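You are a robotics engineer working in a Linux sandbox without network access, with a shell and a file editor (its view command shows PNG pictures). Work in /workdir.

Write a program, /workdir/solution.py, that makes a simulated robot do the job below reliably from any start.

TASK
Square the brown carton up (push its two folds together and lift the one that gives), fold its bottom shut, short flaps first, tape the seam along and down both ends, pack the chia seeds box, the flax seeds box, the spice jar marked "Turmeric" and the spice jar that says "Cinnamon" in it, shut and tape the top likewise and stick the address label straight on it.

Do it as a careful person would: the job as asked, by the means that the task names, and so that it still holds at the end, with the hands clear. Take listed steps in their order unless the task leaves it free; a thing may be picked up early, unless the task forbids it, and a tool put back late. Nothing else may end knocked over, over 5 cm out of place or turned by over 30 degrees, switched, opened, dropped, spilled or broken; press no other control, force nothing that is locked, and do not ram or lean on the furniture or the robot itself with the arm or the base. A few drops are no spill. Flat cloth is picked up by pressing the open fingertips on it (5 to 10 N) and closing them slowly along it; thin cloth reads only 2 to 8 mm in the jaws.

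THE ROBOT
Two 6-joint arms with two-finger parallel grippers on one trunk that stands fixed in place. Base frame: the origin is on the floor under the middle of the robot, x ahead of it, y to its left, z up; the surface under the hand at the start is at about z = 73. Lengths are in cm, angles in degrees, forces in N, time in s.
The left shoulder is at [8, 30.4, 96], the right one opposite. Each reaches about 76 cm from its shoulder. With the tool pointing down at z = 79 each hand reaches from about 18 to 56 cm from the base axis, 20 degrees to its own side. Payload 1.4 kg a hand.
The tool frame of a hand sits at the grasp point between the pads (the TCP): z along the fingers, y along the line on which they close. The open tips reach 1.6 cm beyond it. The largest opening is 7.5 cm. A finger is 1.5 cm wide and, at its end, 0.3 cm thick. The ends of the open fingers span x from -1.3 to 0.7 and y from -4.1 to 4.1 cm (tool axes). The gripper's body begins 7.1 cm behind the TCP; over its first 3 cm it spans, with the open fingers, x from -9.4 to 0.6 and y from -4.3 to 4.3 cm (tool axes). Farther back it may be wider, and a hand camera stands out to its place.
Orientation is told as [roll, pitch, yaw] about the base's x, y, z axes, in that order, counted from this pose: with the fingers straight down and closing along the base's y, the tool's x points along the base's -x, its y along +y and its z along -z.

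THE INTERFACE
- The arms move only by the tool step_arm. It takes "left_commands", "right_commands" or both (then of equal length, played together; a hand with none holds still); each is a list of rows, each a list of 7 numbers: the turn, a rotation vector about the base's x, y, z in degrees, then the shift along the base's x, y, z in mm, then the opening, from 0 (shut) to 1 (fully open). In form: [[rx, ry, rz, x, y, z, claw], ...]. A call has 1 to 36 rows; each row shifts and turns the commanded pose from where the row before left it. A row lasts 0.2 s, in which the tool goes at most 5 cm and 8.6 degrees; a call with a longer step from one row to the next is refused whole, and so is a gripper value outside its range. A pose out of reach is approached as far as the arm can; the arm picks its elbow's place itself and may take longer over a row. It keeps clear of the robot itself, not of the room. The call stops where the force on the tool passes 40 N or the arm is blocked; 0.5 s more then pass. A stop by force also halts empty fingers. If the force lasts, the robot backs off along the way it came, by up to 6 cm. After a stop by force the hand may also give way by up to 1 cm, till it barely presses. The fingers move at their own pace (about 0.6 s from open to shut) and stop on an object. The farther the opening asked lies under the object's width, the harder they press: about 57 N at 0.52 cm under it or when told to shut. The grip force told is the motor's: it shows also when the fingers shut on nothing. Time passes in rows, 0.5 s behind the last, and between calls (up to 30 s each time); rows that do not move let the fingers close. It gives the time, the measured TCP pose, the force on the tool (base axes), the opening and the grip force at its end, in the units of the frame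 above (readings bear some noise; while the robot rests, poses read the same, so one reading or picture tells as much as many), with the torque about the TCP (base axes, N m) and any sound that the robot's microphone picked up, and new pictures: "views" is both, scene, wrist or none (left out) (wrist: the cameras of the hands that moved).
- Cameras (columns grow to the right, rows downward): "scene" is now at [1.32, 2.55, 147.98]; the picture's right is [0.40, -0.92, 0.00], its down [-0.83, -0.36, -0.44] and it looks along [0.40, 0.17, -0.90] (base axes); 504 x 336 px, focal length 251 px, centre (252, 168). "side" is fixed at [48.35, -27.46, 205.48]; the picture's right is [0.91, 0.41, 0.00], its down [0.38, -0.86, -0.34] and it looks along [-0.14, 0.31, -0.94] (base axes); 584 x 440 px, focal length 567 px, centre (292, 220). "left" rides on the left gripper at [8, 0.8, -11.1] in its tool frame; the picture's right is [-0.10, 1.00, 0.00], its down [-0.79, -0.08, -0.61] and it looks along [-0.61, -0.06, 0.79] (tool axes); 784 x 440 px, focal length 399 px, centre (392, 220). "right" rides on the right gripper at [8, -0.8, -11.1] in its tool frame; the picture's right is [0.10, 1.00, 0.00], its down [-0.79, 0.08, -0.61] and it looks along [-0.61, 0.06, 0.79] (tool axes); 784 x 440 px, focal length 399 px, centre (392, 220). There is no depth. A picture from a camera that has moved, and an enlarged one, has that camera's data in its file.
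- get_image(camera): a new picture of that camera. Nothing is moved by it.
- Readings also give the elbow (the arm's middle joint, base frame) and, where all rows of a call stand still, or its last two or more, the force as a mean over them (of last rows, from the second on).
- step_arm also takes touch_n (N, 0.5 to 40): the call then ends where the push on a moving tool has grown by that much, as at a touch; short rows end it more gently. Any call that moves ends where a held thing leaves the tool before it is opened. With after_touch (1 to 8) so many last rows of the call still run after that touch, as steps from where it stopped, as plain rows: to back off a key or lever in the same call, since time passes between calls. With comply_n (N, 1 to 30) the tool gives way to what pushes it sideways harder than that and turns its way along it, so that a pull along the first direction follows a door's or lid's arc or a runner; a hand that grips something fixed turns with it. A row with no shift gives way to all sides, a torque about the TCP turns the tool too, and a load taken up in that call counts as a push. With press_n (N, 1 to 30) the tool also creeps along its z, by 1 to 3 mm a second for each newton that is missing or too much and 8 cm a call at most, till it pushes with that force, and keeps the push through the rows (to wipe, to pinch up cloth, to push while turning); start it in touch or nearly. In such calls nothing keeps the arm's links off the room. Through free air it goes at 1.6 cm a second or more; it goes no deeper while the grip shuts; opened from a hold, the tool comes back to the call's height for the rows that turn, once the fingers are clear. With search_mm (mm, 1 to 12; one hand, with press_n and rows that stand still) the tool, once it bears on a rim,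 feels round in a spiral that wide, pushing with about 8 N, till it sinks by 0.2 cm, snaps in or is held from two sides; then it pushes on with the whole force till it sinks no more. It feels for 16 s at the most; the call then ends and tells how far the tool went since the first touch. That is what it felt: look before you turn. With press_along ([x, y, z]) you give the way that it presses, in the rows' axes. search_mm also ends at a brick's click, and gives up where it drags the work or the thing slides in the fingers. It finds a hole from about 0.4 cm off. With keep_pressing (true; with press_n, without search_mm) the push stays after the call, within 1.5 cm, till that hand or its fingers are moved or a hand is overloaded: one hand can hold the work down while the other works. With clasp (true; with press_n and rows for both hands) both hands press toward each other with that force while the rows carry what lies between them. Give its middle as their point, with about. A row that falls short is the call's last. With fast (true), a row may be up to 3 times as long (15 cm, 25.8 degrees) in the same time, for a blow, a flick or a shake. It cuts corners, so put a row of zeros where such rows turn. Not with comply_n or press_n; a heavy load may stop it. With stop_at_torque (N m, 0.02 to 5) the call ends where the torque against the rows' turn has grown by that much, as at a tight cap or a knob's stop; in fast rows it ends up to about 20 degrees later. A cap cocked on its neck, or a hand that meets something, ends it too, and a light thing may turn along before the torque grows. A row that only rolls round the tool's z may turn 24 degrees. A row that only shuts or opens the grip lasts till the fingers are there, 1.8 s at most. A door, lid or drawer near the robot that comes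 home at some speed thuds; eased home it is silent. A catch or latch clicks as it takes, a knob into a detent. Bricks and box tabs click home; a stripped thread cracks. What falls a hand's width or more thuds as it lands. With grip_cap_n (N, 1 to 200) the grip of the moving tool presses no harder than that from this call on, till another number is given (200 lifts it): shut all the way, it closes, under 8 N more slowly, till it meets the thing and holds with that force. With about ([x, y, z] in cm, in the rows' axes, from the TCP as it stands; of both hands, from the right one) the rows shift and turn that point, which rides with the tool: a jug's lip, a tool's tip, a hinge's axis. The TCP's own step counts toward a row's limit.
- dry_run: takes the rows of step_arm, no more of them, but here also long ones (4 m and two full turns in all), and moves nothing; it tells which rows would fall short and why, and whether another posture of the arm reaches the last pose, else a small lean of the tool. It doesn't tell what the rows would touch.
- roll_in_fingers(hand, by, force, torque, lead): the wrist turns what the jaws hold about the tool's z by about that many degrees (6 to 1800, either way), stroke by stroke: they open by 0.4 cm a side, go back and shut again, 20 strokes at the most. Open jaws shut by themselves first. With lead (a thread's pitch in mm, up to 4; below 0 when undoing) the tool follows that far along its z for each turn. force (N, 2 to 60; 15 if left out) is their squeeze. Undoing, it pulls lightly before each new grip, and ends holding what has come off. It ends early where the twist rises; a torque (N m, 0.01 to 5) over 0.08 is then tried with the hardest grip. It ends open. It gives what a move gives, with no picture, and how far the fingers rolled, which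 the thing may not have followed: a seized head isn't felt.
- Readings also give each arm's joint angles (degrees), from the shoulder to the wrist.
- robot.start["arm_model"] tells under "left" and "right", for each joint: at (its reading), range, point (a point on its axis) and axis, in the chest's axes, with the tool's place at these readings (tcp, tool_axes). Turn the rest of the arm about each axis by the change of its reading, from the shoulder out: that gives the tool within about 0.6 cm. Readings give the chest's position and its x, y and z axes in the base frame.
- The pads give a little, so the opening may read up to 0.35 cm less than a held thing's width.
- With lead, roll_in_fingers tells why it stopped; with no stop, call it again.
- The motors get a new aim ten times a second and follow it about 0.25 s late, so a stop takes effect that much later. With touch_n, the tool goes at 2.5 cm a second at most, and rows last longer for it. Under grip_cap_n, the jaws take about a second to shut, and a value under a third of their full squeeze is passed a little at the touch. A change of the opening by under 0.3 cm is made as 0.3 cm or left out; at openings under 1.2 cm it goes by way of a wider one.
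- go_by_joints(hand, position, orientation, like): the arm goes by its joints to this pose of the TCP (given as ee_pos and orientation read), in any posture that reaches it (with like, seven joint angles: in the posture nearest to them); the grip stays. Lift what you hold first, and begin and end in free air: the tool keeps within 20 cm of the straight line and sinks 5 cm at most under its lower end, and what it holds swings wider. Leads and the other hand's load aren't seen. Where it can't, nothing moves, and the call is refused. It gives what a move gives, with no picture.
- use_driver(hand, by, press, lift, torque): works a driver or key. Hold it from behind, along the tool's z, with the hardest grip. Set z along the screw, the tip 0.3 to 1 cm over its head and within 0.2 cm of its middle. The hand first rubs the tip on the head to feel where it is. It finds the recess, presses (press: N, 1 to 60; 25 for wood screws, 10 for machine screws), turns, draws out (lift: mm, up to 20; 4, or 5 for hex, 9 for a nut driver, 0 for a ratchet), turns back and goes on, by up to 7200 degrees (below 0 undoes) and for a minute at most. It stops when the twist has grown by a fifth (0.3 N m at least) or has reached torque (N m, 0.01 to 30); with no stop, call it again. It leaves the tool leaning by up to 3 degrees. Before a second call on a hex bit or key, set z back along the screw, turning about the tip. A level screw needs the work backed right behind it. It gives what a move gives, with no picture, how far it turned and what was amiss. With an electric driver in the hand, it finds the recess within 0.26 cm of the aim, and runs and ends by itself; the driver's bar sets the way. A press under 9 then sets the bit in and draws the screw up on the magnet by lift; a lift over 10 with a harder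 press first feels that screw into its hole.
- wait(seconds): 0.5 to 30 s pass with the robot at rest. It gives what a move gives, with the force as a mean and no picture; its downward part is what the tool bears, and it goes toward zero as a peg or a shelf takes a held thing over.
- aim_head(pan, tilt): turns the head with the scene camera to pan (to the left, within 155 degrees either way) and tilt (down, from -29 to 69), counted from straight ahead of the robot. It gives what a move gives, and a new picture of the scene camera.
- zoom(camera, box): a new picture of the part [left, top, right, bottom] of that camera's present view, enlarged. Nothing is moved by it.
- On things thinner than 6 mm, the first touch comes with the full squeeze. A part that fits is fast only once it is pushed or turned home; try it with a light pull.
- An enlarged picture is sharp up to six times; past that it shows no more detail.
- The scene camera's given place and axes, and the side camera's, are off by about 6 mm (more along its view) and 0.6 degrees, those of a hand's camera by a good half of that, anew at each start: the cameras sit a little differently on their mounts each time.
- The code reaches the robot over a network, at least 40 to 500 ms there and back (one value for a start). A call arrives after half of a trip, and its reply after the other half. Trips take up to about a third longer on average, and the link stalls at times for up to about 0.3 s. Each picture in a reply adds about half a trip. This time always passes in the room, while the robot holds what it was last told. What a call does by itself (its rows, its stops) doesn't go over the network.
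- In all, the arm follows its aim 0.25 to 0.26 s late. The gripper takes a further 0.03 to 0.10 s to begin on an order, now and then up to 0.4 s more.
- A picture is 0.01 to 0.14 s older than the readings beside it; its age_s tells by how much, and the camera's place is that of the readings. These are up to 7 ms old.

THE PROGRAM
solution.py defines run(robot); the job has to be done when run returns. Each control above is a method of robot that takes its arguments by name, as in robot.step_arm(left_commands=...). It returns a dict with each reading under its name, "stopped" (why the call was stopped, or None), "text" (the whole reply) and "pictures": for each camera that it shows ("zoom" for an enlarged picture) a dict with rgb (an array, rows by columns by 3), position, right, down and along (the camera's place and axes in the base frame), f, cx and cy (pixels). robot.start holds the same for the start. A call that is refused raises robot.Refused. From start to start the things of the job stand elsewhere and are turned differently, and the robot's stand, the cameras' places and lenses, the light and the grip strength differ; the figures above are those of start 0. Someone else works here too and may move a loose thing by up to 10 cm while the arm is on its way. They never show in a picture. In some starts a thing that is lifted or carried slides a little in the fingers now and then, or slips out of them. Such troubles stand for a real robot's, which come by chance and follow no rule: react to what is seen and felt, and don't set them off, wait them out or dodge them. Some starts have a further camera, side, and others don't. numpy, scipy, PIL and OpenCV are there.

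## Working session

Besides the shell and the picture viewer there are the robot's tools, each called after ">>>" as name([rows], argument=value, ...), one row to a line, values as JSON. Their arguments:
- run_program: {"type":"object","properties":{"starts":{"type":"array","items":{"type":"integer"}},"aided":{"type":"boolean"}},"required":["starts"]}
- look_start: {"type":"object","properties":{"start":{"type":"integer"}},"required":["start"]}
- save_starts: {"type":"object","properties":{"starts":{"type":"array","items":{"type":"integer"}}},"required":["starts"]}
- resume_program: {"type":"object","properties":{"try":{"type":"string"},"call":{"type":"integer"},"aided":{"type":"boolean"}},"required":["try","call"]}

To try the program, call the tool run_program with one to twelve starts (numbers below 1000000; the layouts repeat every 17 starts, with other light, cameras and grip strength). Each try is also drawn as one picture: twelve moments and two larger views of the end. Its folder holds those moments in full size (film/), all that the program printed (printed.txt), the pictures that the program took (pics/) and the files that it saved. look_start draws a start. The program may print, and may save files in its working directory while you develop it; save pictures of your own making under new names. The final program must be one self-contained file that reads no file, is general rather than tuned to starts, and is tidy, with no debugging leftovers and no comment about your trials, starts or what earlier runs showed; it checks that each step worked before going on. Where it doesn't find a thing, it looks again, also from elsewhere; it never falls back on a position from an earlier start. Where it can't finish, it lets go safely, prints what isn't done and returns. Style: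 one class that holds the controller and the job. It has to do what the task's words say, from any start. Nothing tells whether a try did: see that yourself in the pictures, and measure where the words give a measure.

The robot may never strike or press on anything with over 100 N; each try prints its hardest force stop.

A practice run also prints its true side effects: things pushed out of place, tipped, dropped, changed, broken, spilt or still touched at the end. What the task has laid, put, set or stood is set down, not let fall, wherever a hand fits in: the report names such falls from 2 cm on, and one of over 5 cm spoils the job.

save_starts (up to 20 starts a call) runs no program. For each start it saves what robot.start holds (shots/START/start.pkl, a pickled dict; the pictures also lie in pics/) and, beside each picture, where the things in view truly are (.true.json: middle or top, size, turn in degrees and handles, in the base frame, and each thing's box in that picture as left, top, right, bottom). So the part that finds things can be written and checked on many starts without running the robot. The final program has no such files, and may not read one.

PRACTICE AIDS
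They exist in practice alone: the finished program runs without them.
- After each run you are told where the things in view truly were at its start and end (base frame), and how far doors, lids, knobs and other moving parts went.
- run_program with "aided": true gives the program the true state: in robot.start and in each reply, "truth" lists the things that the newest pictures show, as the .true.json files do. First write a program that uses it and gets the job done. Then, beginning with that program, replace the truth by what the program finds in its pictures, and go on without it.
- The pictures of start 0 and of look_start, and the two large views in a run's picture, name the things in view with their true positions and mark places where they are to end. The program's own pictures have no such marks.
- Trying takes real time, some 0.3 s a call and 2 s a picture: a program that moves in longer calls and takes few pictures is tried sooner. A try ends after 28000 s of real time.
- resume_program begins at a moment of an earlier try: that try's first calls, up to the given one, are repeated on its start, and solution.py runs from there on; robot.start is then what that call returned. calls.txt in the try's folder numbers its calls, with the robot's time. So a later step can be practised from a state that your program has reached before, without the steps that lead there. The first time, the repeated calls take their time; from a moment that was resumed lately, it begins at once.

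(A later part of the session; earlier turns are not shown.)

```bash
cd /workdir && python3 - <<'EOF'
s=open('dev/wrap.py').read()
s=s.replace("""        if 'truth' in r: s.truth = r['truth']
        return r
""","""        if 'truth' in r: s.truth = r['truth']
        if name == 'step_arm' and (r['stopped'] or 'out of reach' in r['text']):
            print(f'[{s.n}] STOP', [l for l in r['text'].splitlines() if not l.startswith(('left_', 'right_', 'clock', 'chest', 'head'))])
            for h in SIDE:
                if h + '_commands' in a:
                    print('  ', h, 'now', r[h + '_joint angles'], 'F', r[h + '_contact_force'])
                    if s.verbose: print(np.c_[np.arange(1, len(s.sent[h]) + 1), inverse(h, s.sent[h])[0], inverse(h, s.sent[h])[1]].round(0))
        return r
    verbose = False
    def send(s, targets, options):
        s.sent = targets; return super().send(targets, options)
""")
open('dev/wrap.py','w').write(s)
EOF
sed -i 's/    b = Dev(robot)$/    b = Dev(robot); b.verbose = True/' dev/cap.py; ./build dev/cap.py; for s in 1 2 6 7 9 11; do tail -2 runs/049_start$s/calls.txt | tr '\n' ' '; echo; done
```

```text
34 77.4 s step_arm 35 79.1 s step_arm 
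29 87.2 s step_arm 30 89.3 s step_arm 
31 75.2 s step_arm 32 76.9 s step_arm 
29 74.1 s step_arm 30 75.8 s step_arm 
34 79.2 s step_arm 35 81.0 s step_arm 
31 83.7 s step_arm 32 85.6 s step_arm 
```

>>> run_program(starts=[7,2])

```text
start 7: the program crashed; ended at 76 s after 30 calls; force stops 0; side effects: none; picture: runs/050_start7/film.png
truly, at the start (base frame, cm): brown carton middle [34.3, -18.7, 73.2], turned -83.0 degrees; chia seeds box middle [34.0, 18.4, 77.2], turned -86.0 degrees; brown carton inside top [30.1, -19.3, 79.8], turned -83.0 degrees; flax seeds box middle [34.1, 7.7, 77.2], turned -95.0 degrees; spice jar middle [25.5, 18.2, 77.0], turned -80.0 degrees; spice jar middle [25.6, 7.7, 77.0], turned -98.0 degrees; address label middle [44.1, 13.3, 81.0], turned -90.0 degrees; brown carton left wall middle [34.0, -16.2, 73.8], turned to 2.0 degrees (shut 90.0, open 0.0); brown carton left bottom flap middle [26.3, -17.2, 73.8], turned to 0.0 degrees (shut 90.0, open 0.0); brown carton front bottom flap middle [26.2, -19.7, 73.2], turned to 0.0 degrees (shut 90.0, open 0.0); brown carton left top flap middle [41.7, -15.3, 73.8], turned to 0.0 degrees (shut 90.0, open 0.0); lid middle [25.6, 7.7, 79.9], turned -98.0 degrees; brown carton front top flap middle [42.4, -17.7, 73.2], turned to 0.0 degrees (shut 90.0, open 0.0); lid middle [25.5, 18.2, 79.9], turned -80.0 degrees; brown carton back wall middle [35.9, -31.6, 74.0], turned to 178.0 degrees (shut 90.0, open 0.0); brown carton back bottom flap middle [27.8, -32.6, 74.0], turned to 0.0 degrees (shut 90.0, open 0.0)
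truly, at the end (base frame, cm): brown carton middle [34.3, -18.7, 73.2], turned -83.0 degrees; chia seeds box middle [34.0, 18.4, 77.2], turned -86.0 degrees; brown carton inside top [30.1, -19.3, 79.8], turned -83.0 degrees; flax seeds box middle [34.1, 7.7, 77.2], turned -95.0 degrees; spice jar middle [25.5, 18.2, 77.0], turned -80.0 degrees; spice jar middle [25.6, 7.7, 77.0], turned -98.0 degrees; address label middle [44.1, 13.3, 81.0], turned -90.0 degrees; brown carton front bottom flap middle [26.2, -19.7, 73.2], turned to 0.0 degrees (shut 90.0, open 0.0); brown carton left bottom flap middle [26.3, -17.2, 73.8], turned to 0.0 degrees (shut 90.0, open 0.0); brown carton back bottom flap middle [27.8, -32.6, 74.0], turned to 0.0 degrees (shut 90.0, open 0.0); brown carton left wall middle [34.0, -16.2, 73.8], turned to 2.0 degrees (shut 90.0, open 0.0); brown carton back wall middle [35.9, -31.6, 74.0], turned to 178.0 degrees (shut 90.0, open 0.0); brown carton left top flap middle [41.7, -15.3, 73.8], turned to 0.0 degrees (shut 90.0, open 0.0); brown carton front top flap middle [42.4, -17.7, 73.2], turned to 0.0 degrees (shut 90.0, open 0.0); brown carton back top flap middle [44.0, -30.6, 74.0], turned to 0.0 degrees (shut 90.0, open 0.0); lid middle [25.6, 7.7, 79.9], turned -98.0 degrees
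truly, parts that move: brown carton left wall turns from 90 (shut) to 0 (open) degrees: 2 at the start, 2 to 2 on the way, 2 at the end; brown carton left bottom flap turns from 90 (shut) to 0 (open) degrees: 0 at the start, 0 to 0 on the way, 0 at the end; brown carton front bottom flap turns from 90 (shut) to 0 (open) degrees: 0 at the start, 0 to 0 on the way, 0 at the end; brown carton left top flap turns from 90 (shut) to 0 (open) degrees: 0 at the start, 0 to 0 on the way, 0 at the end; brown carton front top flap turns from 90 (shut) to 0 (open) degrees: 0 at the start, 0 to 0 on the way, 0 at the end; brown carton back wall turns from 90 (shut) to 0 (open) degrees: 178 at the start, 178 to 178 on the way, 178 at the end; brown carton back bottom flap turns from 90 (shut) to 0 (open) degrees: 0 at the start, 0 to 0 on the way, 0 at the end; brown carton back top flap turns from 90 (shut) to 0 (open) degrees: 0 at the start, 0 to 0 on the way, 0 at the end
  29.]
 [ 36.  32. -24. 143.  41. 100.  -7.  29.]
 [ 37.  35. -25. 143.  41. 102. -11.  30.]
 [ 38.  37. -26. 143.  42. 105. -14.  30.]
 [ 39.  40. -26. 144.  43. 107. -18.  30.]
 [ 40.  43. -27. 144.  43. 109. -22.  30.]
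 [ 41.  45. -27. 144.  44. 111. -25.  30.]
 [ 42.  48. -28. 144.  45. 113. -29.  30.]
 [ 43.  50. -29. 144.  46. 115. -32.  30.]
 [ 44.  53. -29. 144.  46. 117. -36.  30.]
 [ 45.  55. -30. 144.  47. 119. -40.  30.]
 [ 46.  58. -31. 145.  48. 121. -43.  30.]
 [ 47.  61. -31. 145.  48. 123. -47.  30.]
 [ 48.  63. -32. 145.  49. 125. -50.  30.]
 [ 49.  66. -32. 145.  50. 127. -54.  30.]
 [ 50.  67. -33. 145.  50. 128. -56.  30.]
 [ 51.  68. -33. 145.  51. 129. -57.  30.]
 [ 52.  71. -33. 146.  52. 131. -60.  31.]
 [ 53.  74. -33. 146.  53. 132. -63.  31.]
 [ 54.  76. -33. 147.  54. 133. -65.  31.]
 [ 55.  79. -33. 148.  55. 135. -68.  31.]
 [ 56.  80. -33. 148.  56. 135. -70.  31.]
 [ 57.  80. -33. 148.  56. 135. -70.  31.]
 [ 58.  80. -33. 148.  56. 135. -70.  31.]
 [ 59.  80. -33. 148.  56. 135. -70.  31.]]
Traceback (most recent call last):
  File "solution.py", line 641, in run
    keep('views', b.hand_views('left', target) + b.hand_views('right', target)); b.mark('views')
                                                 ~~~~~~~~~~~~^^^^^^^^^^^^^^^^^
  File "solution.py", line 584, in hand_views
    reply = self.travel(hand, self.pose_at(hand, angles[nearest]), FULL_OPENING, hold=2, views='wrist')
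  File "solution.py", line 530, in travel
    return self.move(hand, *frames, goal, step=4.5, **options)
           ~~~~~~~~~^^^^^^^^^^^^^^^^^^^^^^^^^^^^^^^^^^^^^^^^^^
  File "solution.py", line 511, in move
    return self.follow({hand: waypoints}, openings=None if opening is None else {hand: opening}, **options)
           ~~~~~~~~~~~^^^^^^^^^^^^^^^^^^^^^^^^^^^^^^^^^^^^^^^^^^^^^^^^^^^^^^^^^^^^^^^^^^^^^^^^^^^^^^^^^^^^^
  File "solution.py", line 470, in follow
    reply = self.send(targets, options)
  File "solution.py", line 621, in send
    s.sent = targets; return super().send(targets, options)
                             ~~~~~~~~~~~~^^^^^^^^^^^^^^^^^^
  File "solution.py", line 506, in send
    raise Trouble('an arm was stopped: ' + str(reply['stopped'] or 'out of reach'))
<run_path>.Trouble: an arm was stopped: out of reach

start 2: the program crashed; ended at 90 s after 30 calls; force stops 0; side effects: none; picture: runs/050_start2/film.png
truly, at the start (base frame, cm): brown carton middle [40.4, -10.0, 73.2], turned -94.0 degrees; chia seeds box middle [32.5, 17.2, 77.2], turned 21.0 degrees; brown carton inside top [36.2, -9.7, 79.8], turned -94.0 degrees; flax seeds box middle [42.7, 20.3, 77.2], turned 12.0 degrees; spice jar middle [35.2, 9.1, 77.0], turned 27.0 degrees; spice jar middle [45.2, 12.2, 77.0], turned 9.0 degrees; address label middle [34.5, 28.4, 81.0], turned 17.0 degrees; lid middle [35.2, 9.1, 79.9], turned 27.0 degrees; label feeder middle [33.4, 32.0, 77.2], turned 17.0 degrees; lid middle [45.2, 12.2, 79.9], turned 9.0 degrees; parcel parts tray middle [36.3, 22.5, 73.4], turned 17.0 degrees; brown carton left bottom flap middle [32.8, -6.9, 73.8], turned to 0.0 degrees (shut 90.0, open 0.0); brown carton front bottom flap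 middle [32.2, -9.4, 73.2], turned to 0.0 degrees (shut 90.0, open 0.0); brown carton back bottom flap middle [31.4, -22.4, 74.0], turned to 0.0 degrees (shut 90.0, open 0.0); brown carton left wall middle [40.5, -7.4, 73.8], turned to 2.0 degrees (shut 90.0, open 0.0); brown carton back wall middle [39.5, -22.9, 74.0], turned to 178.0 degrees (shut 90.0, open 0.0)
truly, at the end (base frame, cm): brown carton middle [40.4, -10.0, 73.2], turned -94.0 degrees; chia seeds box middle [32.5, 17.2, 77.2], turned 21.0 degrees; brown carton inside top [36.2, -9.7, 79.8], turned -94.0 degrees; flax seeds box middle [42.7, 20.3, 77.2], turned 12.0 degrees; spice jar middle [35.2, 9.1, 77.0], turned 27.0 degrees; spice jar middle [45.2, 12.2, 77.0], turned 9.0 degrees; address label middle [34.5, 28.4, 81.0], turned 17.0 degrees; brown carton back bottom flap middle [31.4, -22.4, 74.0], turned to 0.0 degrees (shut 90.0, open 0.0); brown carton right bottom flap middle [31.6, -24.9, 73.4], turned to -0.0 degrees (shut 90.0, open 0.0); brown carton back wall middle [39.5, -22.9, 74.0], turned to 178.0 degrees (shut 90.0, open 0.0); brown carton front bottom flap middle [32.2, -9.4, 73.2], turned to 0.0 degrees (shut 90.0, open 0.0); brown carton left bottom flap middle [32.8, -6.9, 73.8], turned to 0.0 degrees (shut 90.0, open 0.0); brown carton left wall middle [40.5, -7.4, 73.8], turned to 2.0 degrees (shut 90.0, open 0.0); brown carton back top flap middle [47.6, -23.5, 74.0], turned to 0.0 degrees (shut 90.0, open 0.0); red tape gun middle [37.8, -45.0, 76.4], turned -4.0 degrees; brown carton front top flap middle [48.5, -10.5, 73.2], turned to 0.0 degrees (shut 90.0, open 0.0)
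truly, parts that move: brown carton left bottom flap turns from 90 (shut) to 0 (open) degrees: 0 at the start, 0 to 0 on the way, 0 at the end; brown carton front bottom flap turns from 90 (shut) to 0 (open) degrees: 0 at the start, 0 to 0 on the way, 0 at the end; brown carton back bottom flap turns from 90 (shut) to 0 (open) degrees: 0 at the start, 0 to 0 on the way, 0 at the end; brown carton left wall turns from 90 (shut) to 0 (open) degrees: 2 at the start, 2 to 2 on the way, 2 at the end; brown carton back wall turns from 90 (shut) to 0 (open) degrees: 178 at the start, 178 to 178 on the way, 178 at the end; brown carton left top flap turns from 90 (shut) to 0 (open) degrees: 0 at the start, 0 to 0 on the way, 0 at the end; brown carton front top flap turns from 90 (shut) to 0 (open) degrees: 0 at the start, 0 to 0 on the way, 0 at the end; brown carton back top flap turns from 90 (shut) to 0 (open) degrees: 0 at the start, 0 to 0 on the way, 0 at the end
  29.]
 [ 36.  32. -24. 143.  41. 100.  -7.  29.]
 [ 37.  35. -25. 143.  41. 102. -11.  30.]
 [ 38.  37. -26. 143.  42. 105. -14.  30.]
 [ 39.  40. -26. 144.  43. 107. -18.  30.]
 [ 40.  43. -27. 144.  43. 109. -22.  30.]
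 [ 41.  45. -27. 144.  44. 111. -25.  30.]
 [ 42.  48. -28. 144.  45. 113. -29.  30.]
 [ 43.  50. -29. 144.  46. 115. -32.  30.]
 [ 44.  53. -29. 144.  46. 117. -36.  30.]
 [ 45.  55. -30. 144.  47. 119. -40.  30.]
 [ 46.  58. -31. 145.  48. 121. -43.  30.]
 [ 47.  61. -31. 145.  48. 123. -47.  30.]
 [ 48.  63. -32. 145.  49. 125. -50.  30.]
 [ 49.  66. -32. 145.  50. 127. -54.  30.]
 [ 50.  67. -33. 145.  50. 128. -56.  30.]
 [ 51.  68. -33. 145.  51. 129. -57.  30.]
 [ 52.  71. -33. 146.  52. 131. -60.  31.]
 [ 53.  74. -33. 146.  53. 132. -63.  31.]
 [ 54.  76. -33. 147.  54. 133. -65.  31.]
 [ 55.  79. -33. 148.  55. 135. -68.  31.]
 [ 56.  80. -33. 148.  56. 135. -70.  31.]
 [ 57.  80. -33. 148.  56. 135. -70.  31.]
 [ 58.  80. -33. 148.  56. 135. -70.  31.]
 [ 59.  80. -33. 148.  56. 135. -70.  31.]]
Traceback (most recent call last):
  File "solution.py", line 641, in run
    keep('views', b.hand_views('left', target) + b.hand_views('right', target)); b.mark('views')
                                                 ~~~~~~~~~~~~^^^^^^^^^^^^^^^^^
  File "solution.py", line 584, in hand_views
    reply = self.travel(hand, self.pose_at(hand, angles[nearest]), FULL_OPENING, hold=2, views='wrist')
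  File "solution.py", line 530, in travel
    return self.move(hand, *frames, goal, step=4.5, **options)
           ~~~~~~~~~^^^^^^^^^^^^^^^^^^^^^^^^^^^^^^^^^^^^^^^^^^
  File "solution.py", line 511, in move
    return self.follow({hand: waypoints}, openings=None if opening is None else {hand: opening}, **options)
           ~~~~~~~~~~~^^^^^^^^^^^^^^^^^^^^^^^^^^^^^^^^^^^^^^^^^^^^^^^^^^^^^^^^^^^^^^^^^^^^^^^^^^^^^^^^^^^^^
  File "solution.py", line 470, in follow
    reply = self.send(targets, options)
  File "solution.py", line 621, in send
    s.sent = targets; return super().send(targets, options)
                             ~~~~~~~~~~~~^^^^^^^^^^^^^^^^^^
  File "solution.py", line 506, in send
    raise Trouble('an arm was stopped: ' + str(reply['stopped'] or 'out of reach'))
<run_path>.Trouble: an arm was stopped: out of reach
```

```bash
cd /workdir && head -32 runs/050_start7/printed.txt | cut -c1-600
```

```text
[30] STOP ["right hand out of reach, approached as far as the arm can: row 5 (row 5: the arm would meet the robot's body; short by 0.3 cm and 6.0 degrees)", "right joints allow a turn about the tool's z of: [130.0, -130.0]"]
   right now [25.5, -22.6, 0.0, 142.4, 38.9, 94.9, 1.6] F [-1.5, -0.8, -0.9]
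[[  1. -41.   1. 143.  26.  33. 104.  30.]
 [  2. -41.  -1. 142.  25.  34. 102.  29.]
 [  3. -41.  -1. 142.  25.  35. 102.  29.]
 [  4. -41.  -2. 141.  24.  36. 100.  29.]
 [  5. -40.  -3. 141.  24.  38.  98.  29.]
 [  6. -40.  -5. 140.  23.  40.  95.  28.]
 [  7. -39.  -6. 139.  22.  42.  93.  28.]
 [  8. -39.  -7. 139.  21.  43.  92.  28.]
 [  9. -38.  -7. 139.  22.  44.  90.  28.]
 [ 10. -35.  -8. 139.  22.  46.  86.  28.]
 [ 11. -33.  -9. 139.  23.  48.  83.  28.]
 [ 12. -30.  -9. 139.  24.  50.  79.  28.]
 [ 13. -27. -10. 139.  25.  52.  76.  28.]
 [ 14. -25. -10. 140.  25.  55.  72.  28.]
 [ 15. -22. -11. 140.  26.  57.  68.  28.]
 [ 16. -20. -12. 140.  27.  59.  65.  28.]
 [ 17. -17. -12. 140.  27.  61.  61.  28.]
 [ 18. -14. -13. 140.  28.  63.  58.  28.]
 [ 19. -12. -14. 140.  29.  65.  54.  28.]
 [ 20.  -9. -14. 141.  29.  67.  50.  28.]
 [ 21.  -7. -15. 141.  30.  69.  47.  29.]
 [ 22.  -4. -15. 141.  31.  71.  43.  29.]
 [ 23.  -2. -16. 141.  32.  73.  40.  29.]
 [ 24.   1. -17. 141.  32.  75.  36.  29.]
 [ 25.   4. -17. 141.  33.  77.  32.  29.]
 [ 26.   6. -18. 141.  34.  80.  29.  29.]
 [ 27.   9. -19. 142.  34.  82.  25.  29.]
 [ 28.  11. -19. 142.  35.  84.  22.  29.]
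 [ 29.  14. -20. 142.  36.  86.  18.  29.]
 [ 30.  17. -21. 142.  36.  88.  14.  29.]
```

```bash
cd /workdir && python3 - <<'EOF'
from S import *
q=np.array([26,-23,142.4,38.9,95,0.]); F,P,A=forward('right',q); print(F[:3,3],F[:3,2],P)
c,r=arm_balls('right',q,7.5,np.zeros((0,4))); i=np.argsort(c[:,0]-r)[:12]; print(np.c_[i,c[i],r[i]])
o=fetch('runs/048_start0/overview.pkl'); side=loadpic('start0/pics/000_side.png')
for z in (84,86,88,90,92): print(z,on_level(o,[(173,586),(1231,499)],z)[:,:2].ravel(), on_level(side,[(202,57),(10,376),(68,440)],z)[:,:2].ravel())
EOF
```

```text
[ 25.28 -22.21  89.61] [ 0.37  0.08 -0.93] [[  6.   -30.    96.  ]
 [  7.8  -29.12  96.  ]
 [ -1.47 -33.65 120.3 ]
 [ 20.36 -23.   113.5 ]
 [ 22.82 -21.8  106.63]
 [ 22.82 -21.8  106.63]]
[[ 58.    -1.47 -33.65 120.3    5.5 ]
 [ 57.     0.73 -32.57 124.66   4.8 ]
 [ 59.     0.84 -32.51 114.23   4.6 ]
 [ 60.     3.16 -31.38 108.15   4.6 ]
 [ 56.     4.66 -30.65 122.43   4.4 ]
 [ 61.     5.48 -30.25 102.08   4.8 ]
 [ 55.     8.58 -28.74 120.19   4.2 ]
 [ 54.    12.51 -26.83 117.96   4.2 ]
 [ 49.    13.67 -26.71  97.53   1.9 ]
 [ 53.    16.43 -24.91 115.73   4.2 ]
 [ 48.    15.73 -25.67  98.77   0.6 ]
 [ 52.    20.36 -23.   113.5    4.2 ]]
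84 [ 16.03  45.19  15.71 -43.98] [ -7.84  42.81  -8.52 -43.03   8.98 -48.75]
86 [ 15.59  43.76  15.28 -42.62] [ -6.92  41.65  -7.58 -42.77   9.63 -48.4 ]
88 [ 15.16  42.33  14.85 -41.27] [ -5.99  40.5   -6.64 -42.52  10.27 -48.05]
90 [ 14.72  40.9   14.42 -39.91] [ -5.07  39.34  -5.71 -42.26  10.92 -47.7 ]
92 [ 14.28  39.48  13.99 -38.56] [ -4.14  38.18  -4.77 -42.    11.57 -47.35]
```

```bash
cd /workdir && python3 - <<'EOF'
s=open('src/a_geometry.py').read()
s=s.replace("for t in (0, .25, .5, .75)]\n    radii = [3.6, 4, 4.2, 4.2, 4.2, 4.2, 4.4, 4.8, 5.5, 4.6, 4.6, 4.8]","for t in (0, .25, .5, .75, 1)]\n    radii = [3.6, 4, 4.2, 4.2, 4.2, 4.2, 4.4, 4.8, 5.5, 4.6, 4.6, 4.8, 6.5]")
open('src/a_geometry.py','w').write(s)
s=open('src/c_control.py').read()
s=s.replace("(-30, -45, 80), (14, 45, 88)","(-30, -43, 80), (15, 43, 89.5)")
s=s.replace("centres[..., :-1, :], solid) - radii[:-1]","centres[..., :-2, :], solid) - radii[:-2]")
s=s.replace("own = (centres[..., -3:, :], radii[-3:] - 1)","own = (centres[..., -4:, :], radii[-4:] - .5)")
s=s.replace("centres[..., :-12, :], radii[:-12], *own","centres[..., :-13, :], radii[:-13], *own")
open('src/c_control.py','w').write(s)
EOF
sed -i 's/; b.verbose = True//' dev/cap.py; ./build dev/cap.py; python3 tools/mock2.py 1 2 6 7
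python3 - <<'EOF'
import sys; sys.path.insert(0,'/workdir')
from S import *
ims=[]
for s in range(14):
    f=sorted(glob.glob(f'/workdir/runs/0*_start{s}/overview.pkl'))[-1]; o=fetch(f)
    G=np.stack(np.meshgrid(np.arange(85,12,-.3),np.arange(58,-78,-.3),indexing='ij')+(np.full((244,454),73.5),),-1)
    ims.append(label(sample(cv2.GaussianBlur(o['rgb'],(0,0),.8),project(o,G)),s))
sheet(ims,4,.85)
EOF
```

```text
[41] views t=92 real=1 cpu=1
mock ok 1
[33] views t=91 real=1 cpu=2
mock ok 2
[35] views t=91 real=1 cpu=3
mock ok 6
[33] views t=91 real=1 cpu=4
mock ok 7
```

View /workdir/view/a.png

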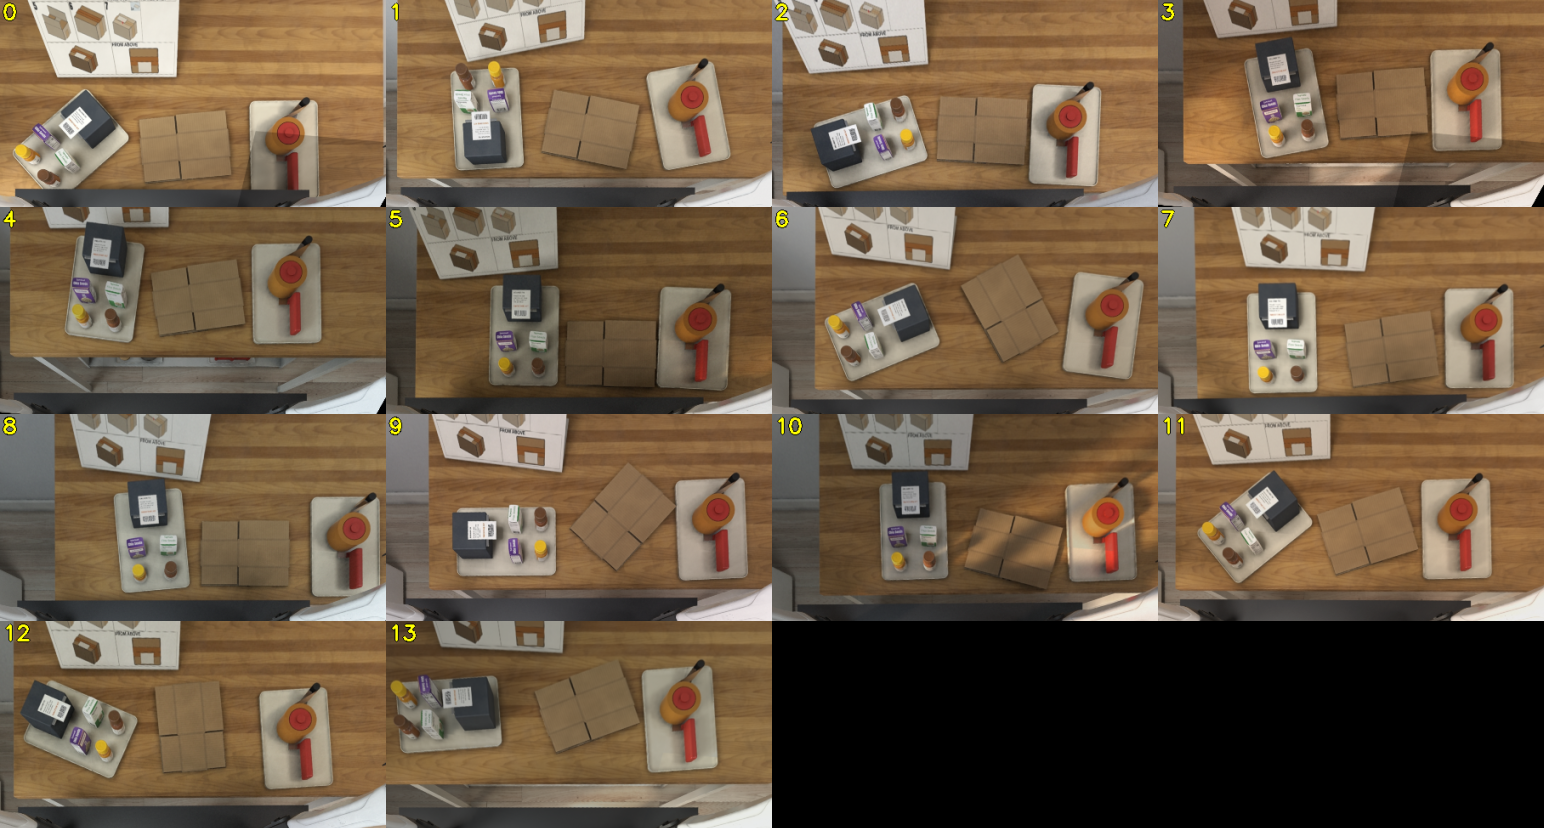

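```bash
cd /workdir && python3 - <<'EOF'
from S import *
ims=[]
for s in (1,4,5,9,10,13):
    f=sorted(glob.glob(f'/workdir/runs/0*_start{s}/overview.pkl'))[-1]; o=fetch(f)
    G=np.stack(np.meshgrid(np.arange(85,12,-.3),np.arange(58,-78,-.3),indexing='ij')+(np.full((244,454),73.5),),-1)
    a=sample(cv2.GaussianBlur(o['rgb'],(0,0),.8),project(o,G)); L=np.log(a+8.)
    b=L[...,2]-L[...,0]; g=L[...,1]-(L[...,0]+L[...,2])/2
    ims+=[label(cv2.applyColorMap(((b+1.4)/1.6*255).clip(0,255).astype(np.uint8),cv2.COLORMAP_TURBO)[...,::-1],s)]
    def at(x,y): i,j=int((85-x)/.3),int((58-y)/.3); return a[i-3:i+4,j-3:j+4].mean((0,1)).round(),b[i-3:i+4,j-3:j+4].mean().round(2)
    T={t['name']:t for f in glob.glob(f'shots/{s}/pics/*.true.json') for t in json.load(open(f))['things']}
    print(s,'carton',at(*T['brown carton']['centre'][:2]),'wood',at(75,-30),'tray',at(*(np.array(T['parcel fittings tray']['centre'][:2])+(0,9))),'lid',at(*T['lid']['centre'][:2]))
sheet(ims,3,1)
EOF
```

```text
Traceback (most recent call last):
  File "<stdin>", line 11, in <module>
KeyError: 'parcel fittings tray'
```

View /workdir/view/a.png

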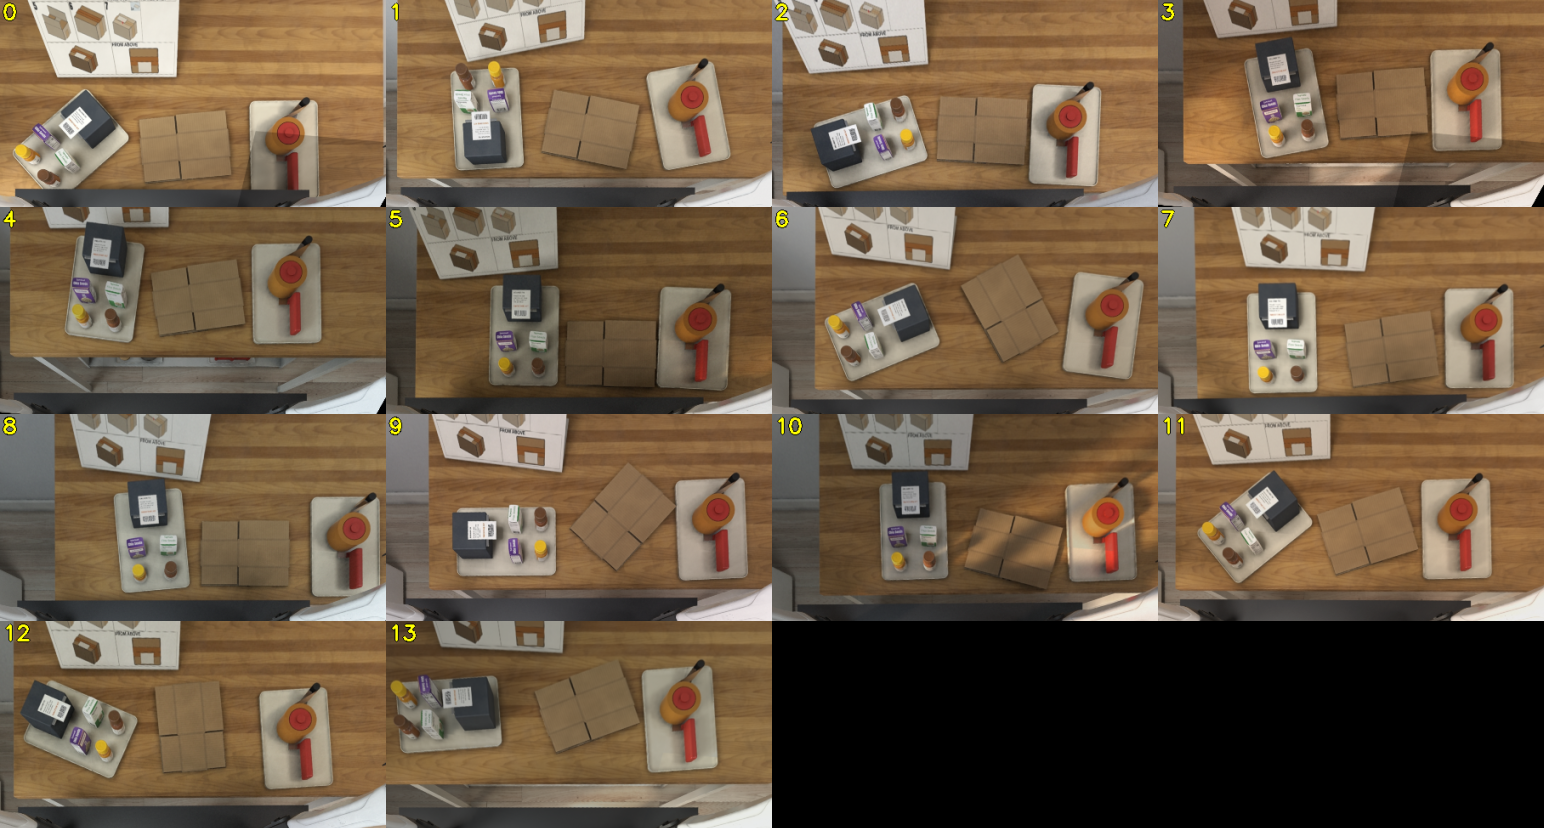

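```bash
cd /workdir && cat >> S.py <<'EOF'
if os.path.exists('/workdir/view/a.png'): os.remove('/workdir/view/a.png')
def truth(s):
    T={}
    for f in glob.glob(f'/workdir/shots/{s%17}/pics/*.true.json'):
        for t in json.load(open(f))['things']:
            if t not in T.setdefault(t['name'],[]) and all(t.get('centre')!=u.get('centre') for u in T[t['name']]): T[t['name']].append(t)
    return T
def latest(s,name): return fetch(sorted(glob.glob(f'/workdir/runs/*_start{s}/{name}.pkl'))[-1])
EOF
python3 - <<'EOF'
from S import *
ims=[]
for s in (1,4,5,9,10,13):
    o=latest(s,'overview')
    G=np.stack(np.meshgrid(np.arange(85,12,-.3),np.arange(58,-78,-.3),indexing='ij')+(np.full((244,454),73.5),),-1)
    a=sample(cv2.GaussianBlur(o['rgb'],(0,0),.8),project(o,G)); L=np.log(a+8.)
    b=L[...,2]-L[...,0]; g=L[...,1]-(L[...,0]+L[...,2])/2
    ims+=[label(cv2.applyColorMap(((b+1.4)/1.6*255).clip(0,255).astype(np.uint8),cv2.COLORMAP_TURBO)[...,::-1],s)]
    def at(x,y): i,j=int((85-x)/.3),int((58-y)/.3); return a[i-3:i+4,j-3:j+4].mean((0,1)).round(),float(b[i-3:i+4,j-3:j+4].mean().round(2))
    T=truth(s)
    print(s,'carton',at(*T['brown carton'][0]['centre'][:2]),'wood',at(75,-30))
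sheet(ims,3,1)
EOF
```

```text
1 carton (array([148., 120.,  85.]), -0.52) wood (array([126.,  90.,  55.]), -0.76)
4 carton (array([117.,  98.,  69.]), -0.48) wood (array([118.,  93.,  57.]), -0.67)
5 carton (array([94., 75., 51.]), -0.54) wood (array([104.,  78.,  46.]), -0.72)
9 carton (array([135., 106.,  77.]), -0.52) wood (array([133.,  97.,  61.]), -0.73)
10 carton (array([150., 113.,  74.]), -0.66) wood (array([77., 54., 32.]), -0.75)
13 carton (array([123., 100.,  70.]), -0.51) wood (array([107.,  81.,  50.]), -0.68)
```

View /workdir/view/a.png

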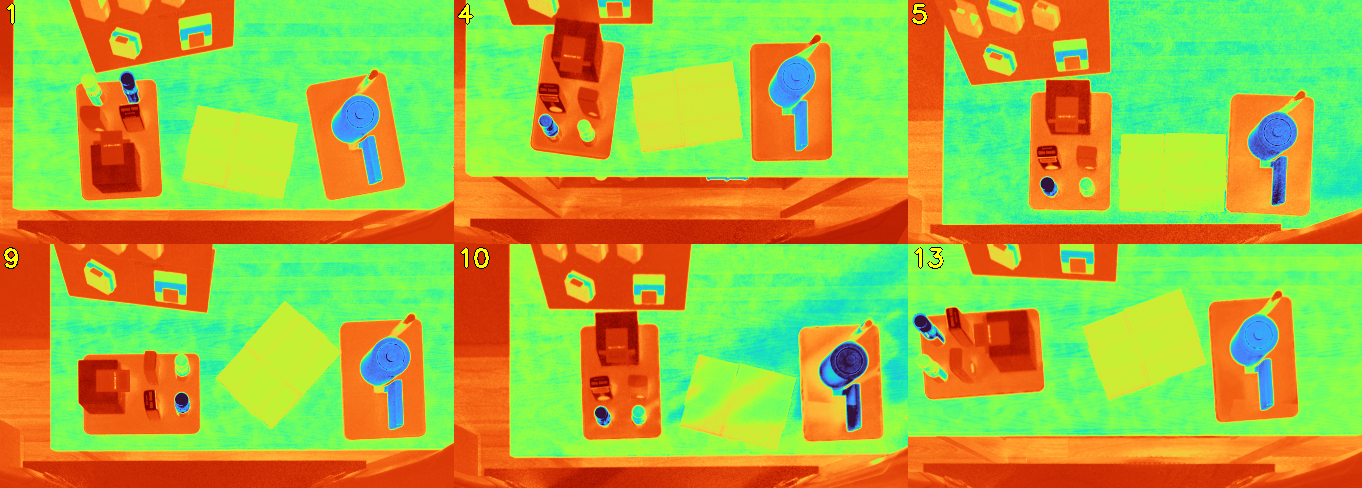

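```bash
cd /workdir && cat > src/b_vision.py <<'EOF'
# ---------------------------------------------------------------- fitting shapes to pictures

def tones(rgb):
    """Lightness, blueness and greenness; the last two hardly change with the strength of the light."""
    mix = np.array([[1 / 3, -1, -.5], [1 / 3, 0, 1], [1 / 3, 1, -.5]], np.float32)
    return np.log(rgb.astype(np.float32) + 8) @ mix


def edge_field(picture, blur):
    """How clearly an edge runs through each pixel, as a vector that points at twice the angle of its normal."""
    fields = picture.setdefault('fields', {})
    blur = max(.8, 2 ** (round(2 * math.log2(blur)) / 2))
    if blur not in fields:
        step = max(1, int(blur / 1.3))
        height, width = np.array(picture['rgb'].shape[:2]) // step
        image = tones(cv2.resize(picture['rgb'][:height * step, :width * step], (width, height),
                                 interpolation=cv2.INTER_AREA))
        image = cv2.GaussianBlur(image, (0, 0), blur / step) * np.float32((1, 2.5, 2))
        gx, gy = (cv2.Sobel(image, -1, *order) * math.hypot(blur, 1) / step / 3.2 for order in ((1, 0), (0, 1)))
        tensor = np.stack([(gx * gx - gy * gy).sum(-1), 2 * (gx * gy).sum(-1), (gx * gx + gy * gy).sum(-1)], -1)
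        tensor = cv2.GaussianBlur(tensor, (0, 0), .7)
        energy = tensor[..., 2]
        ridge = energy / (cv2.dilate(energy, np.ones((3, 3))) + 1e-9)
        fields[blur] = tensor[..., :2] * (ridge / (energy + .16**2))[..., None], step
    return fields[blur]


def box_edges(solid):
    points = corners(solid)
    return points[[(a, a | bit) for bit in (1, 2, 4) for a in range(8) if not a & bit], :]


def ring_edges(frame, centre, radius, count=24):
    angles = np.linspace(0, 360, count + 1)
    points = apply(frame, centre + radius * (1.004 * np.outer(cos(angles), X) + np.outer(sin(angles), Y)))
    return np.stack([points[:-1], points[1:]], 1)


def hidden(eye, points, solids, balls=None):
    """Which points lie behind boxes or balls."""
    result = np.zeros(len(points), bool)
    for frame, half in solids:
        start, way = (eye - frame[:3, 3]) @ frame[:3, :3], (points - eye) @ frame[:3, :3] + 1e-9
        ends = (np.array([-1, 1])[:, None, None] * np.maximum(half - .04, .001) - start) / way
        enter, leave = ends.min(0).max(-1), ends.max(0).min(-1)
        result |= (enter < leave) & (enter < .999) & (leave > 0)
    if balls is not None:
        offsets = balls[0] - eye
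        along = (unit(points - eye) @ offsets.T).clip(0, np.linalg.norm(points - eye, axis=1)[:, None])
        reached = eye + unit(points - eye)[:, None] * along[..., None]
        result |= (np.linalg.norm(reached - balls[0], axis=-1) < balls[1]).any(1)
    return result


def edge_scorer(picture, model, values, spread, blur):
    """A function that tells for many changes of a model's values how well each of its visible edge points fits."""
    edges, solids = model(values)
    counts = np.ceil(np.linalg.norm(edges[:, 1] - edges[:, 0], axis=1) / max(.5, 1.5 * blur)).astype(int)
    which = np.repeat(np.arange(len(edges)), counts)
    share = np.concatenate([(np.arange(count) + .5) / count for count in counts])[:, None]

    def points_on(lines):
        return lines[which, 0] * (1 - share) + lines[which, 1] * share

    points, direction = points_on(edges), unit(edges[which, 1] - edges[which, 0])
    depth = (points - picture['position']) @ picture['along']
    pixels = project(picture, points)
    tangent = (project(picture, points + .1 * direction) - pixels) * 10 * depth[:, None] / picture['f']
    seen = ((depth > 3) & (pixels > 2).all(1) & (pixels < np.array(picture['rgb'].shape[1::-1]) - 3).all(1)
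            & ~hidden(picture['position'], points, solids + picture.get('solids', []), picture.get('balls')))
    weights = np.linalg.norm(tangent[seen], axis=1).clip(0, 1)
    slopes = np.stack([(project(picture, points_on(model(values + .02 * change)[0])) - pixels)[seen] / .02
                       for change in np.diag(spread)])
    tangent = unit(tangent[seen])
    normal = np.stack([tangent[:, 1]**2 - tangent[:, 0]**2, -2 * tangent[:, 0] * tangent[:, 1]], -1)
    field, step = edge_field(picture, blur * picture['f'] / max(3, np.median(depth)))

    def score(changes):
        if not seen.any():
            return np.zeros(len(changes))
        moved = pixels[seen] + np.tensordot(changes, slopes, 1)
        return (sample(field, (moved + .5) / step - .5) * normal).sum(-1).clip(-.1, 1) @ weights

    return score, weights.sum()


def fit_model(pictures, model, guess, spread, blurs=(.7, .35, .18, .08), pull=.01):
    """Moves a model's values, each within about its spread, until its edges lie on those of the pictures.

    The model turns values into edges and the boxes that hide them. Returns the values and a score up to 1.
    """
    random = np.random.default_rng(0)
    guess, spread = np.array(guess, float), np.array(spread, float)
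    values, reach, quality = guess, .8, 0
    for blur in blurs:
        scorers = [edge_scorer(picture, model, values, spread, blur) for picture in pictures]
        total = sum(weight for _, weight in scorers) + 10
        best, scatter = np.zeros(len(guess)), np.full(len(guess), reach)
        for count in (900, 300, 300, 200, 200, 200):
            trials = random.normal(size=(count, len(guess))) * scatter
            alone = np.eye(len(guess))[random.integers(len(guess), size=count // 3)]
            trials[:count // 3] = alone * random.normal(size=alone.shape) * reach
            trials[0] = 0
            trials += best
            scores = sum(score(trials) for score, _ in scorers) / total
            order = np.argsort(pull * ((trials + (values - guess) / spread)**2).sum(1) - scores)[:12]
            best, quality = trials[order[0]], scores[order[0]]
            scatter = np.minimum(trials[order].std(0) + .1 * scatter, .8 * scatter)
        values, reach = values + best * spread, reach * .45
    return values, quality


def fit_best(pictures, model, guesses, spread, keep=3, blurs=(.7, .35, .18, .08)):
    """Fits from many guesses roughly, and from the best of those finely."""
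    rough = sorted((fit_model(pictures, model, guess, spread, blurs[:2]) for guess in guesses), key=lambda f: -f[1])
    return max((fit_model(pictures, model, values, np.array(spread) / 3, blurs[1:]) for values, _ in rough[:keep]),
               key=lambda fit: fit[1])


def top_view(picture, height, low, high, pitch):
    """The tones that a picture shows on a level plane, and the plane's points; what it does not show is NaN."""
    points = np.stack(np.meshgrid(np.arange(low[0], high[0], pitch), np.arange(low[1], high[1], pitch), height,
                                  indexing='ij'), -1)[:, :, 0]
    pixels = project(picture, points)
    depth = (points - picture['position']) @ picture['along']
    image = cv2.GaussianBlur(picture['rgb'], (0, 0), max(.3, .4 * pitch * picture['f'] / np.median(abs(depth))))
    image = tones(sample(image, pixels))
    image[(pixels < 0).any(-1) | (pixels > np.array(picture['rgb'].shape[1::-1]) - 1).any(-1) | (depth < 1)] = np.nan
    return image, points


def best_places(evidence, points, size, count, against=2.5, yaws=range(0, 180, 5)):
    """Where (x, y, yaw) a rectangle covers more of the evidence than a band around it does."""
    pitch = points[1, 0, 0] - points[0, 0, 0]
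    reach = int((np.hypot(*size) / 2 + against) / pitch) + 1
    u, v = np.mgrid[-reach:reach + 1, -reach:reach + 1] * pitch
    scores = []
    for yaw in yaws:
        beyond = np.maximum(abs(u * cos(yaw) + v * sin(yaw)) - size[0] / 2, abs(v * cos(yaw) - u * sin(yaw)) - size[1] / 2)
        inside, band = beyond < 0, (beyond >= 0) & (beyond < against)
        kernel = inside / inside.sum() - band / band.sum()
        scores.append(cv2.filter2D(np.nan_to_num(evidence).astype(np.float32), -1, kernel.astype(np.float32)))
    scores, places = np.array(scores), []
    for _ in range(count):
        k, i, j = np.unravel_index(scores.argmax(), scores.shape)
        places.append(np.array([*points[i, j, :2], yaws[k]]))
        scores[:, np.linalg.norm(points - points[i, j], axis=-1) < .8 * min(size)] = -9
    return places


EOF
cat >> S.py <<'EOF'
def draw(pic,model,values,im=None,col=(0,255,255),crop=3):
    im=pic['rgb'].copy() if im is None else im; edges,solids=model(np.array(values,float))
    P=np.concatenate([np.linspace(a,b,max(2,int(np.linalg.norm(b-a)/.45))) for a,b in edges])
    P=P[~hidden(pic['position'],P,solids+pic.get('solids',[]),pic.get('balls'))]; uv=project(pic,P)
    for u,v in uv:
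        if 0<=u<im.shape[1]-1 and 0<=v<im.shape[0]-1: im[int(round(v)),int(round(u))]=col; 
    if crop is None: return im
    m=crop*pic['f']/80; lo=np.maximum(uv.min(0)-m,0).astype(int); hi=(uv.max(0)+m).astype(int)
    return im[lo[1]:hi[1],lo[0]:hi[0]]
EOF
cat > /tmp/t1.py <<'EOF'
import sys; sys.path.insert(0,'/workdir')
from S import *
def lying(x,y,yaw,skew=2): return dict(frame=standing(x,y,yaw,TABLE+BOARD+WIDTH/2)@turn(X,90),skew=skew,upper=np.zeros(4),lower=np.zeros(4))
def model(v):
    P=list(carton_panels(lying(*v)).values()); return np.concatenate([box_edges(p) for p in P]),P
ims=[]
for s in range(14):
    o=latest(s,'overview'); t=time.time(); T=truth(s)['brown carton'][0]
    a,G=top_view(o,73.8,(18,-75),(75,55),.4); b=a[...,1]; w=np.nanpercentile(b,30); white=np.nanpercentile(b,85); u=(b-w)/(white-w)
    ev=np.where(u>.65,-.1,u.clip(-.2,.4))
    C=best_places(ev,G,(31,22.6),2)
    gs=[(*(c[:2]-6.5*np.array([cos(c[2]+k),sin(c[2]+k)])),c[2]+k) for c in C for k in (0,-180)]
    R=[fit_model([o],model,g,(1,1,4)) for g in gs]
    v,q=max(R,key=lambda r:r[1]); f=latest(s,'fine'); v2,q2=fit_model([f],model,v,(.3,.3,1),(.18,.08,.04))
    print(s,'w %.2f %.2f'%(w,white),np.r_[v[:2]-T['centre'][:2],wrap(v[2]-T['yaw'])],v2-v,np.array([r[1] for r in R]),'%.2f %.1fs'%(q2,time.time()-t))
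    if s in(5,10): ims.append(draw(f,model,v2))
sheet(ims,2,1.2)
EOF
python3 /tmp/t1.py
```

```text
0 w -0.71 -0.14 [-0.79  0.53 -0.7 ] [-0.03 -0.07  0.06] [0.24 0.38 0.08 0.13] 0.35 1.8s
1 w -0.70 -0.15 [-0.1   0.68  0.4 ] [-0.03 -0.07  0.12] [0.21 0.38 0.22 0.2 ] 0.33 1.8s
2 w -0.71 -0.11 [-0.94  0.61  0.83] [-0.04 -0.04 -0.01] [0.28 0.41 0.27 0.14] 0.33 1.5s
3 w -0.81 -0.24 [ 0.76  0.08 -0.3 ] [-0.2  -0.02  0.06] [0.23 0.34 0.19 0.19] 0.28 1.8s
4 w -0.66 -0.11 [ 0.27  1.06 -0.13] [ 0.01 -0.08  0.01] [0.26 0.4  0.13 0.14] 0.32 1.8s
5 w -0.74 -0.18 [-1.03 -1.01  0.45] [-0.14 -0.01  0.03] [0.23 0.32 0.24 0.11] 0.27 1.6s
6 w -0.71 -0.16 [-1.4  -0.69 -0.1 ] [-0.15  0.01 -0.23] [0.36 0.26 0.13 0.14] 0.29 1.6s
7 w -0.75 -0.16 [-0.42  0.85  1.03] [-0.06  0.12  0.1 ] [0.29 0.41 0.1  0.11] 0.34 1.5s
8 w -0.63 -0.03 [0.23 0.14 0.45] [-0.04  0.12  0.18] [0.26 0.38 0.14 0.14] 0.31 1.7s
9 w -0.70 -0.12 [ 0.94 -0.21 -0.36] [-0.05  0.04 -0.13] [0.24 0.35 0.14 0.09] 0.30 1.8s
10 w -0.67 -0.10 [-1.01 -0.55  0.  ] [-0.05 -0.04 -0.01] [0.27 0.33 0.15 0.18] 0.30 1.5s
11 w -0.78 -0.23 [ 0.2  -0.88 -0.66] [-0.04 -0.    0.23] [0.26 0.4  0.13 0.04] 0.36 1.6s
12 w -0.72 -0.14 [0.43 0.59 0.18] [-0.01 -0.01  0.06] [0.34 0.29 0.19 0.18] 0.32 1.6s
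13 w -0.68 -0.15 [ 0.84  0.3  -0.34] [-0.22  0.25 -0.04] [0.23 0.31 0.09 0.14] 0.26 1.6s
```

View /workdir/view/a.png

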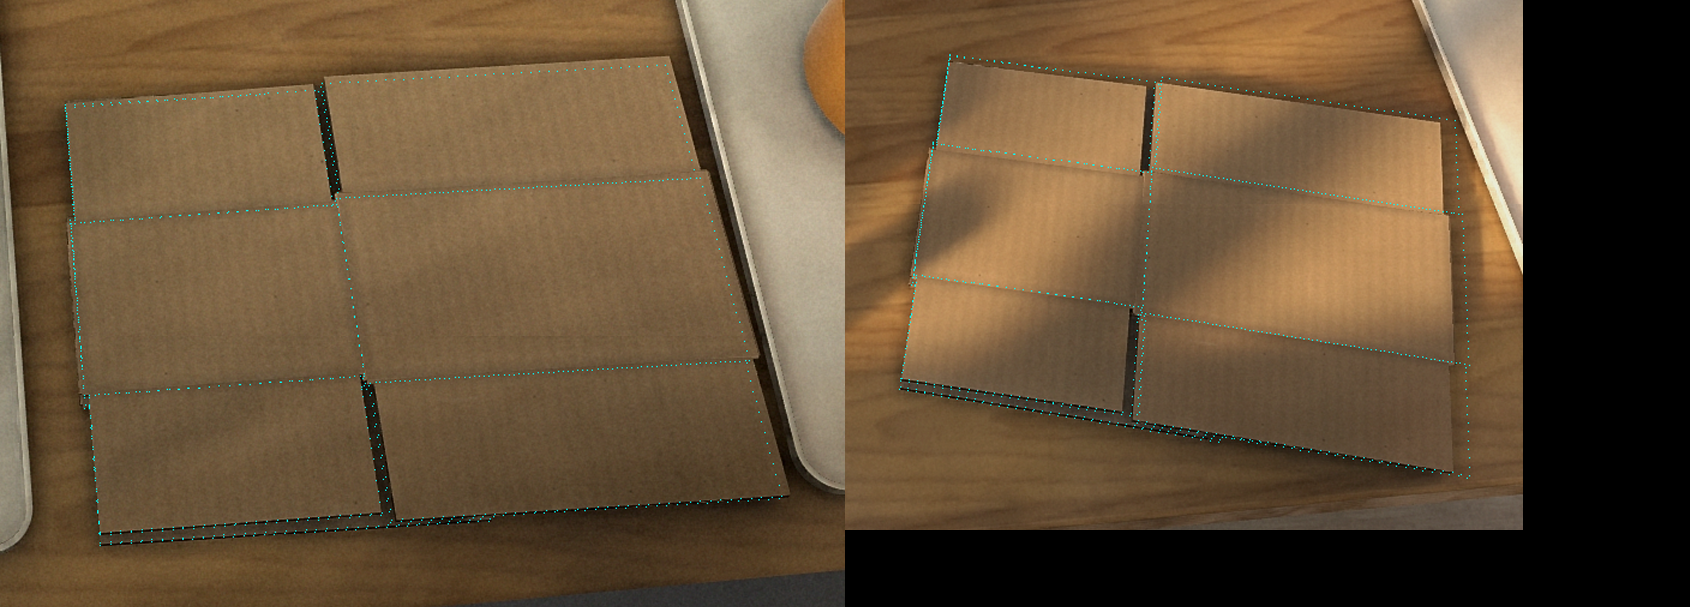

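```bash
cd /workdir && cat > /tmp/t2.py <<'EOF'
import sys; sys.path.insert(0,'/workdir')
from S import *
S={}
for s in range(17):
    for k,v in truth(s).items():
        if 'size' in v[0]: S.setdefault(k,set()).add(tuple(v[0]['size']))
print(S)
def lying(x,y,yaw,skew=2): return dict(frame=standing(x,y,yaw,TABLE+BOARD+WIDTH/2)@turn(X,90),skew=skew,upper=np.zeros(4),lower=np.zeros(4))
for s in range(14):
    f=latest(s,'fine'); T=truth(s)['brown carton'][0]; eye=f['position']
    def model(v):
        c=lying(*v[:3]); c['frame']=shift(v[3]*unit(eye-(42,-18,73)))@c['frame']
        P=list(carton_panels(c).values()); return np.concatenate([box_edges(p) for p in P]),P
    v,q=fit_best([f],model,[(*T['centre'][:2],T['yaw'],d) for d in(-1,0,1)],(1,1,2,1),blurs=(.35,.18,.08,.04)); print(s,v-(*T['centre'][:2],T['yaw'],0),round(q,2),f['f']/6)
EOF
python3 /tmp/t2.py
```

```text
{'brown carton': {(18.0, 9.6, 0.4)}, 'chia seeds box': {(5.6, 3.6, 7.4)}, 'brown carton inside': {(16.8, 11.8)}, 'flax seeds box': {(5.6, 3.6, 7.4)}, 'spice jar': {(4.3, 4.3, 7.0)}, 'address label': {(5.8, 9.0, 0.0)}, 'lid': {(3.9, 3.9, 1.8)}, 'label feeder': {(12.0, 11.8, 7.5)}, 'parcel parts tray': {(24.0, 35.0, 0.9)}}
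0 [-0.79  0.33 -0.67  0.43] 0.36 250.9
1 [-0.14  0.68  0.46  0.52] 0.36 245.6
2 [-1.01  0.5   0.77  0.4 ] 0.35 200.4
3 [ 0.64  0.17 -0.24  1.21] 0.31 259.3
4 [ 0.3   0.99 -0.13 -0.08] 0.32 255.9
5 [-0.85 -1.22  0.6   1.4 ] 0.37 235.69999999999996
6 [-1.42 -0.6  -0.16  1.16] 0.34 233.9
7 [-0.4   0.92  1.05  0.38] 0.36 193.69999999999996
8 [0.24 0.24 0.43 0.58] 0.35 245.6
9 [ 0.87 -0.07 -0.37  0.52] 0.34 243.30000000000004
10 [-1.23 -0.27  0.35 -1.86] 0.43 199.19999999999996
11 [ 0.15 -0.89 -0.46  0.05] 0.36 234.9
12 [ 0.4   0.61  0.25 -0.26] 0.34 222.69999999999996
13 [ 0.82  0.13 -0.23  2.41] 0.33 198.30000000000004
```

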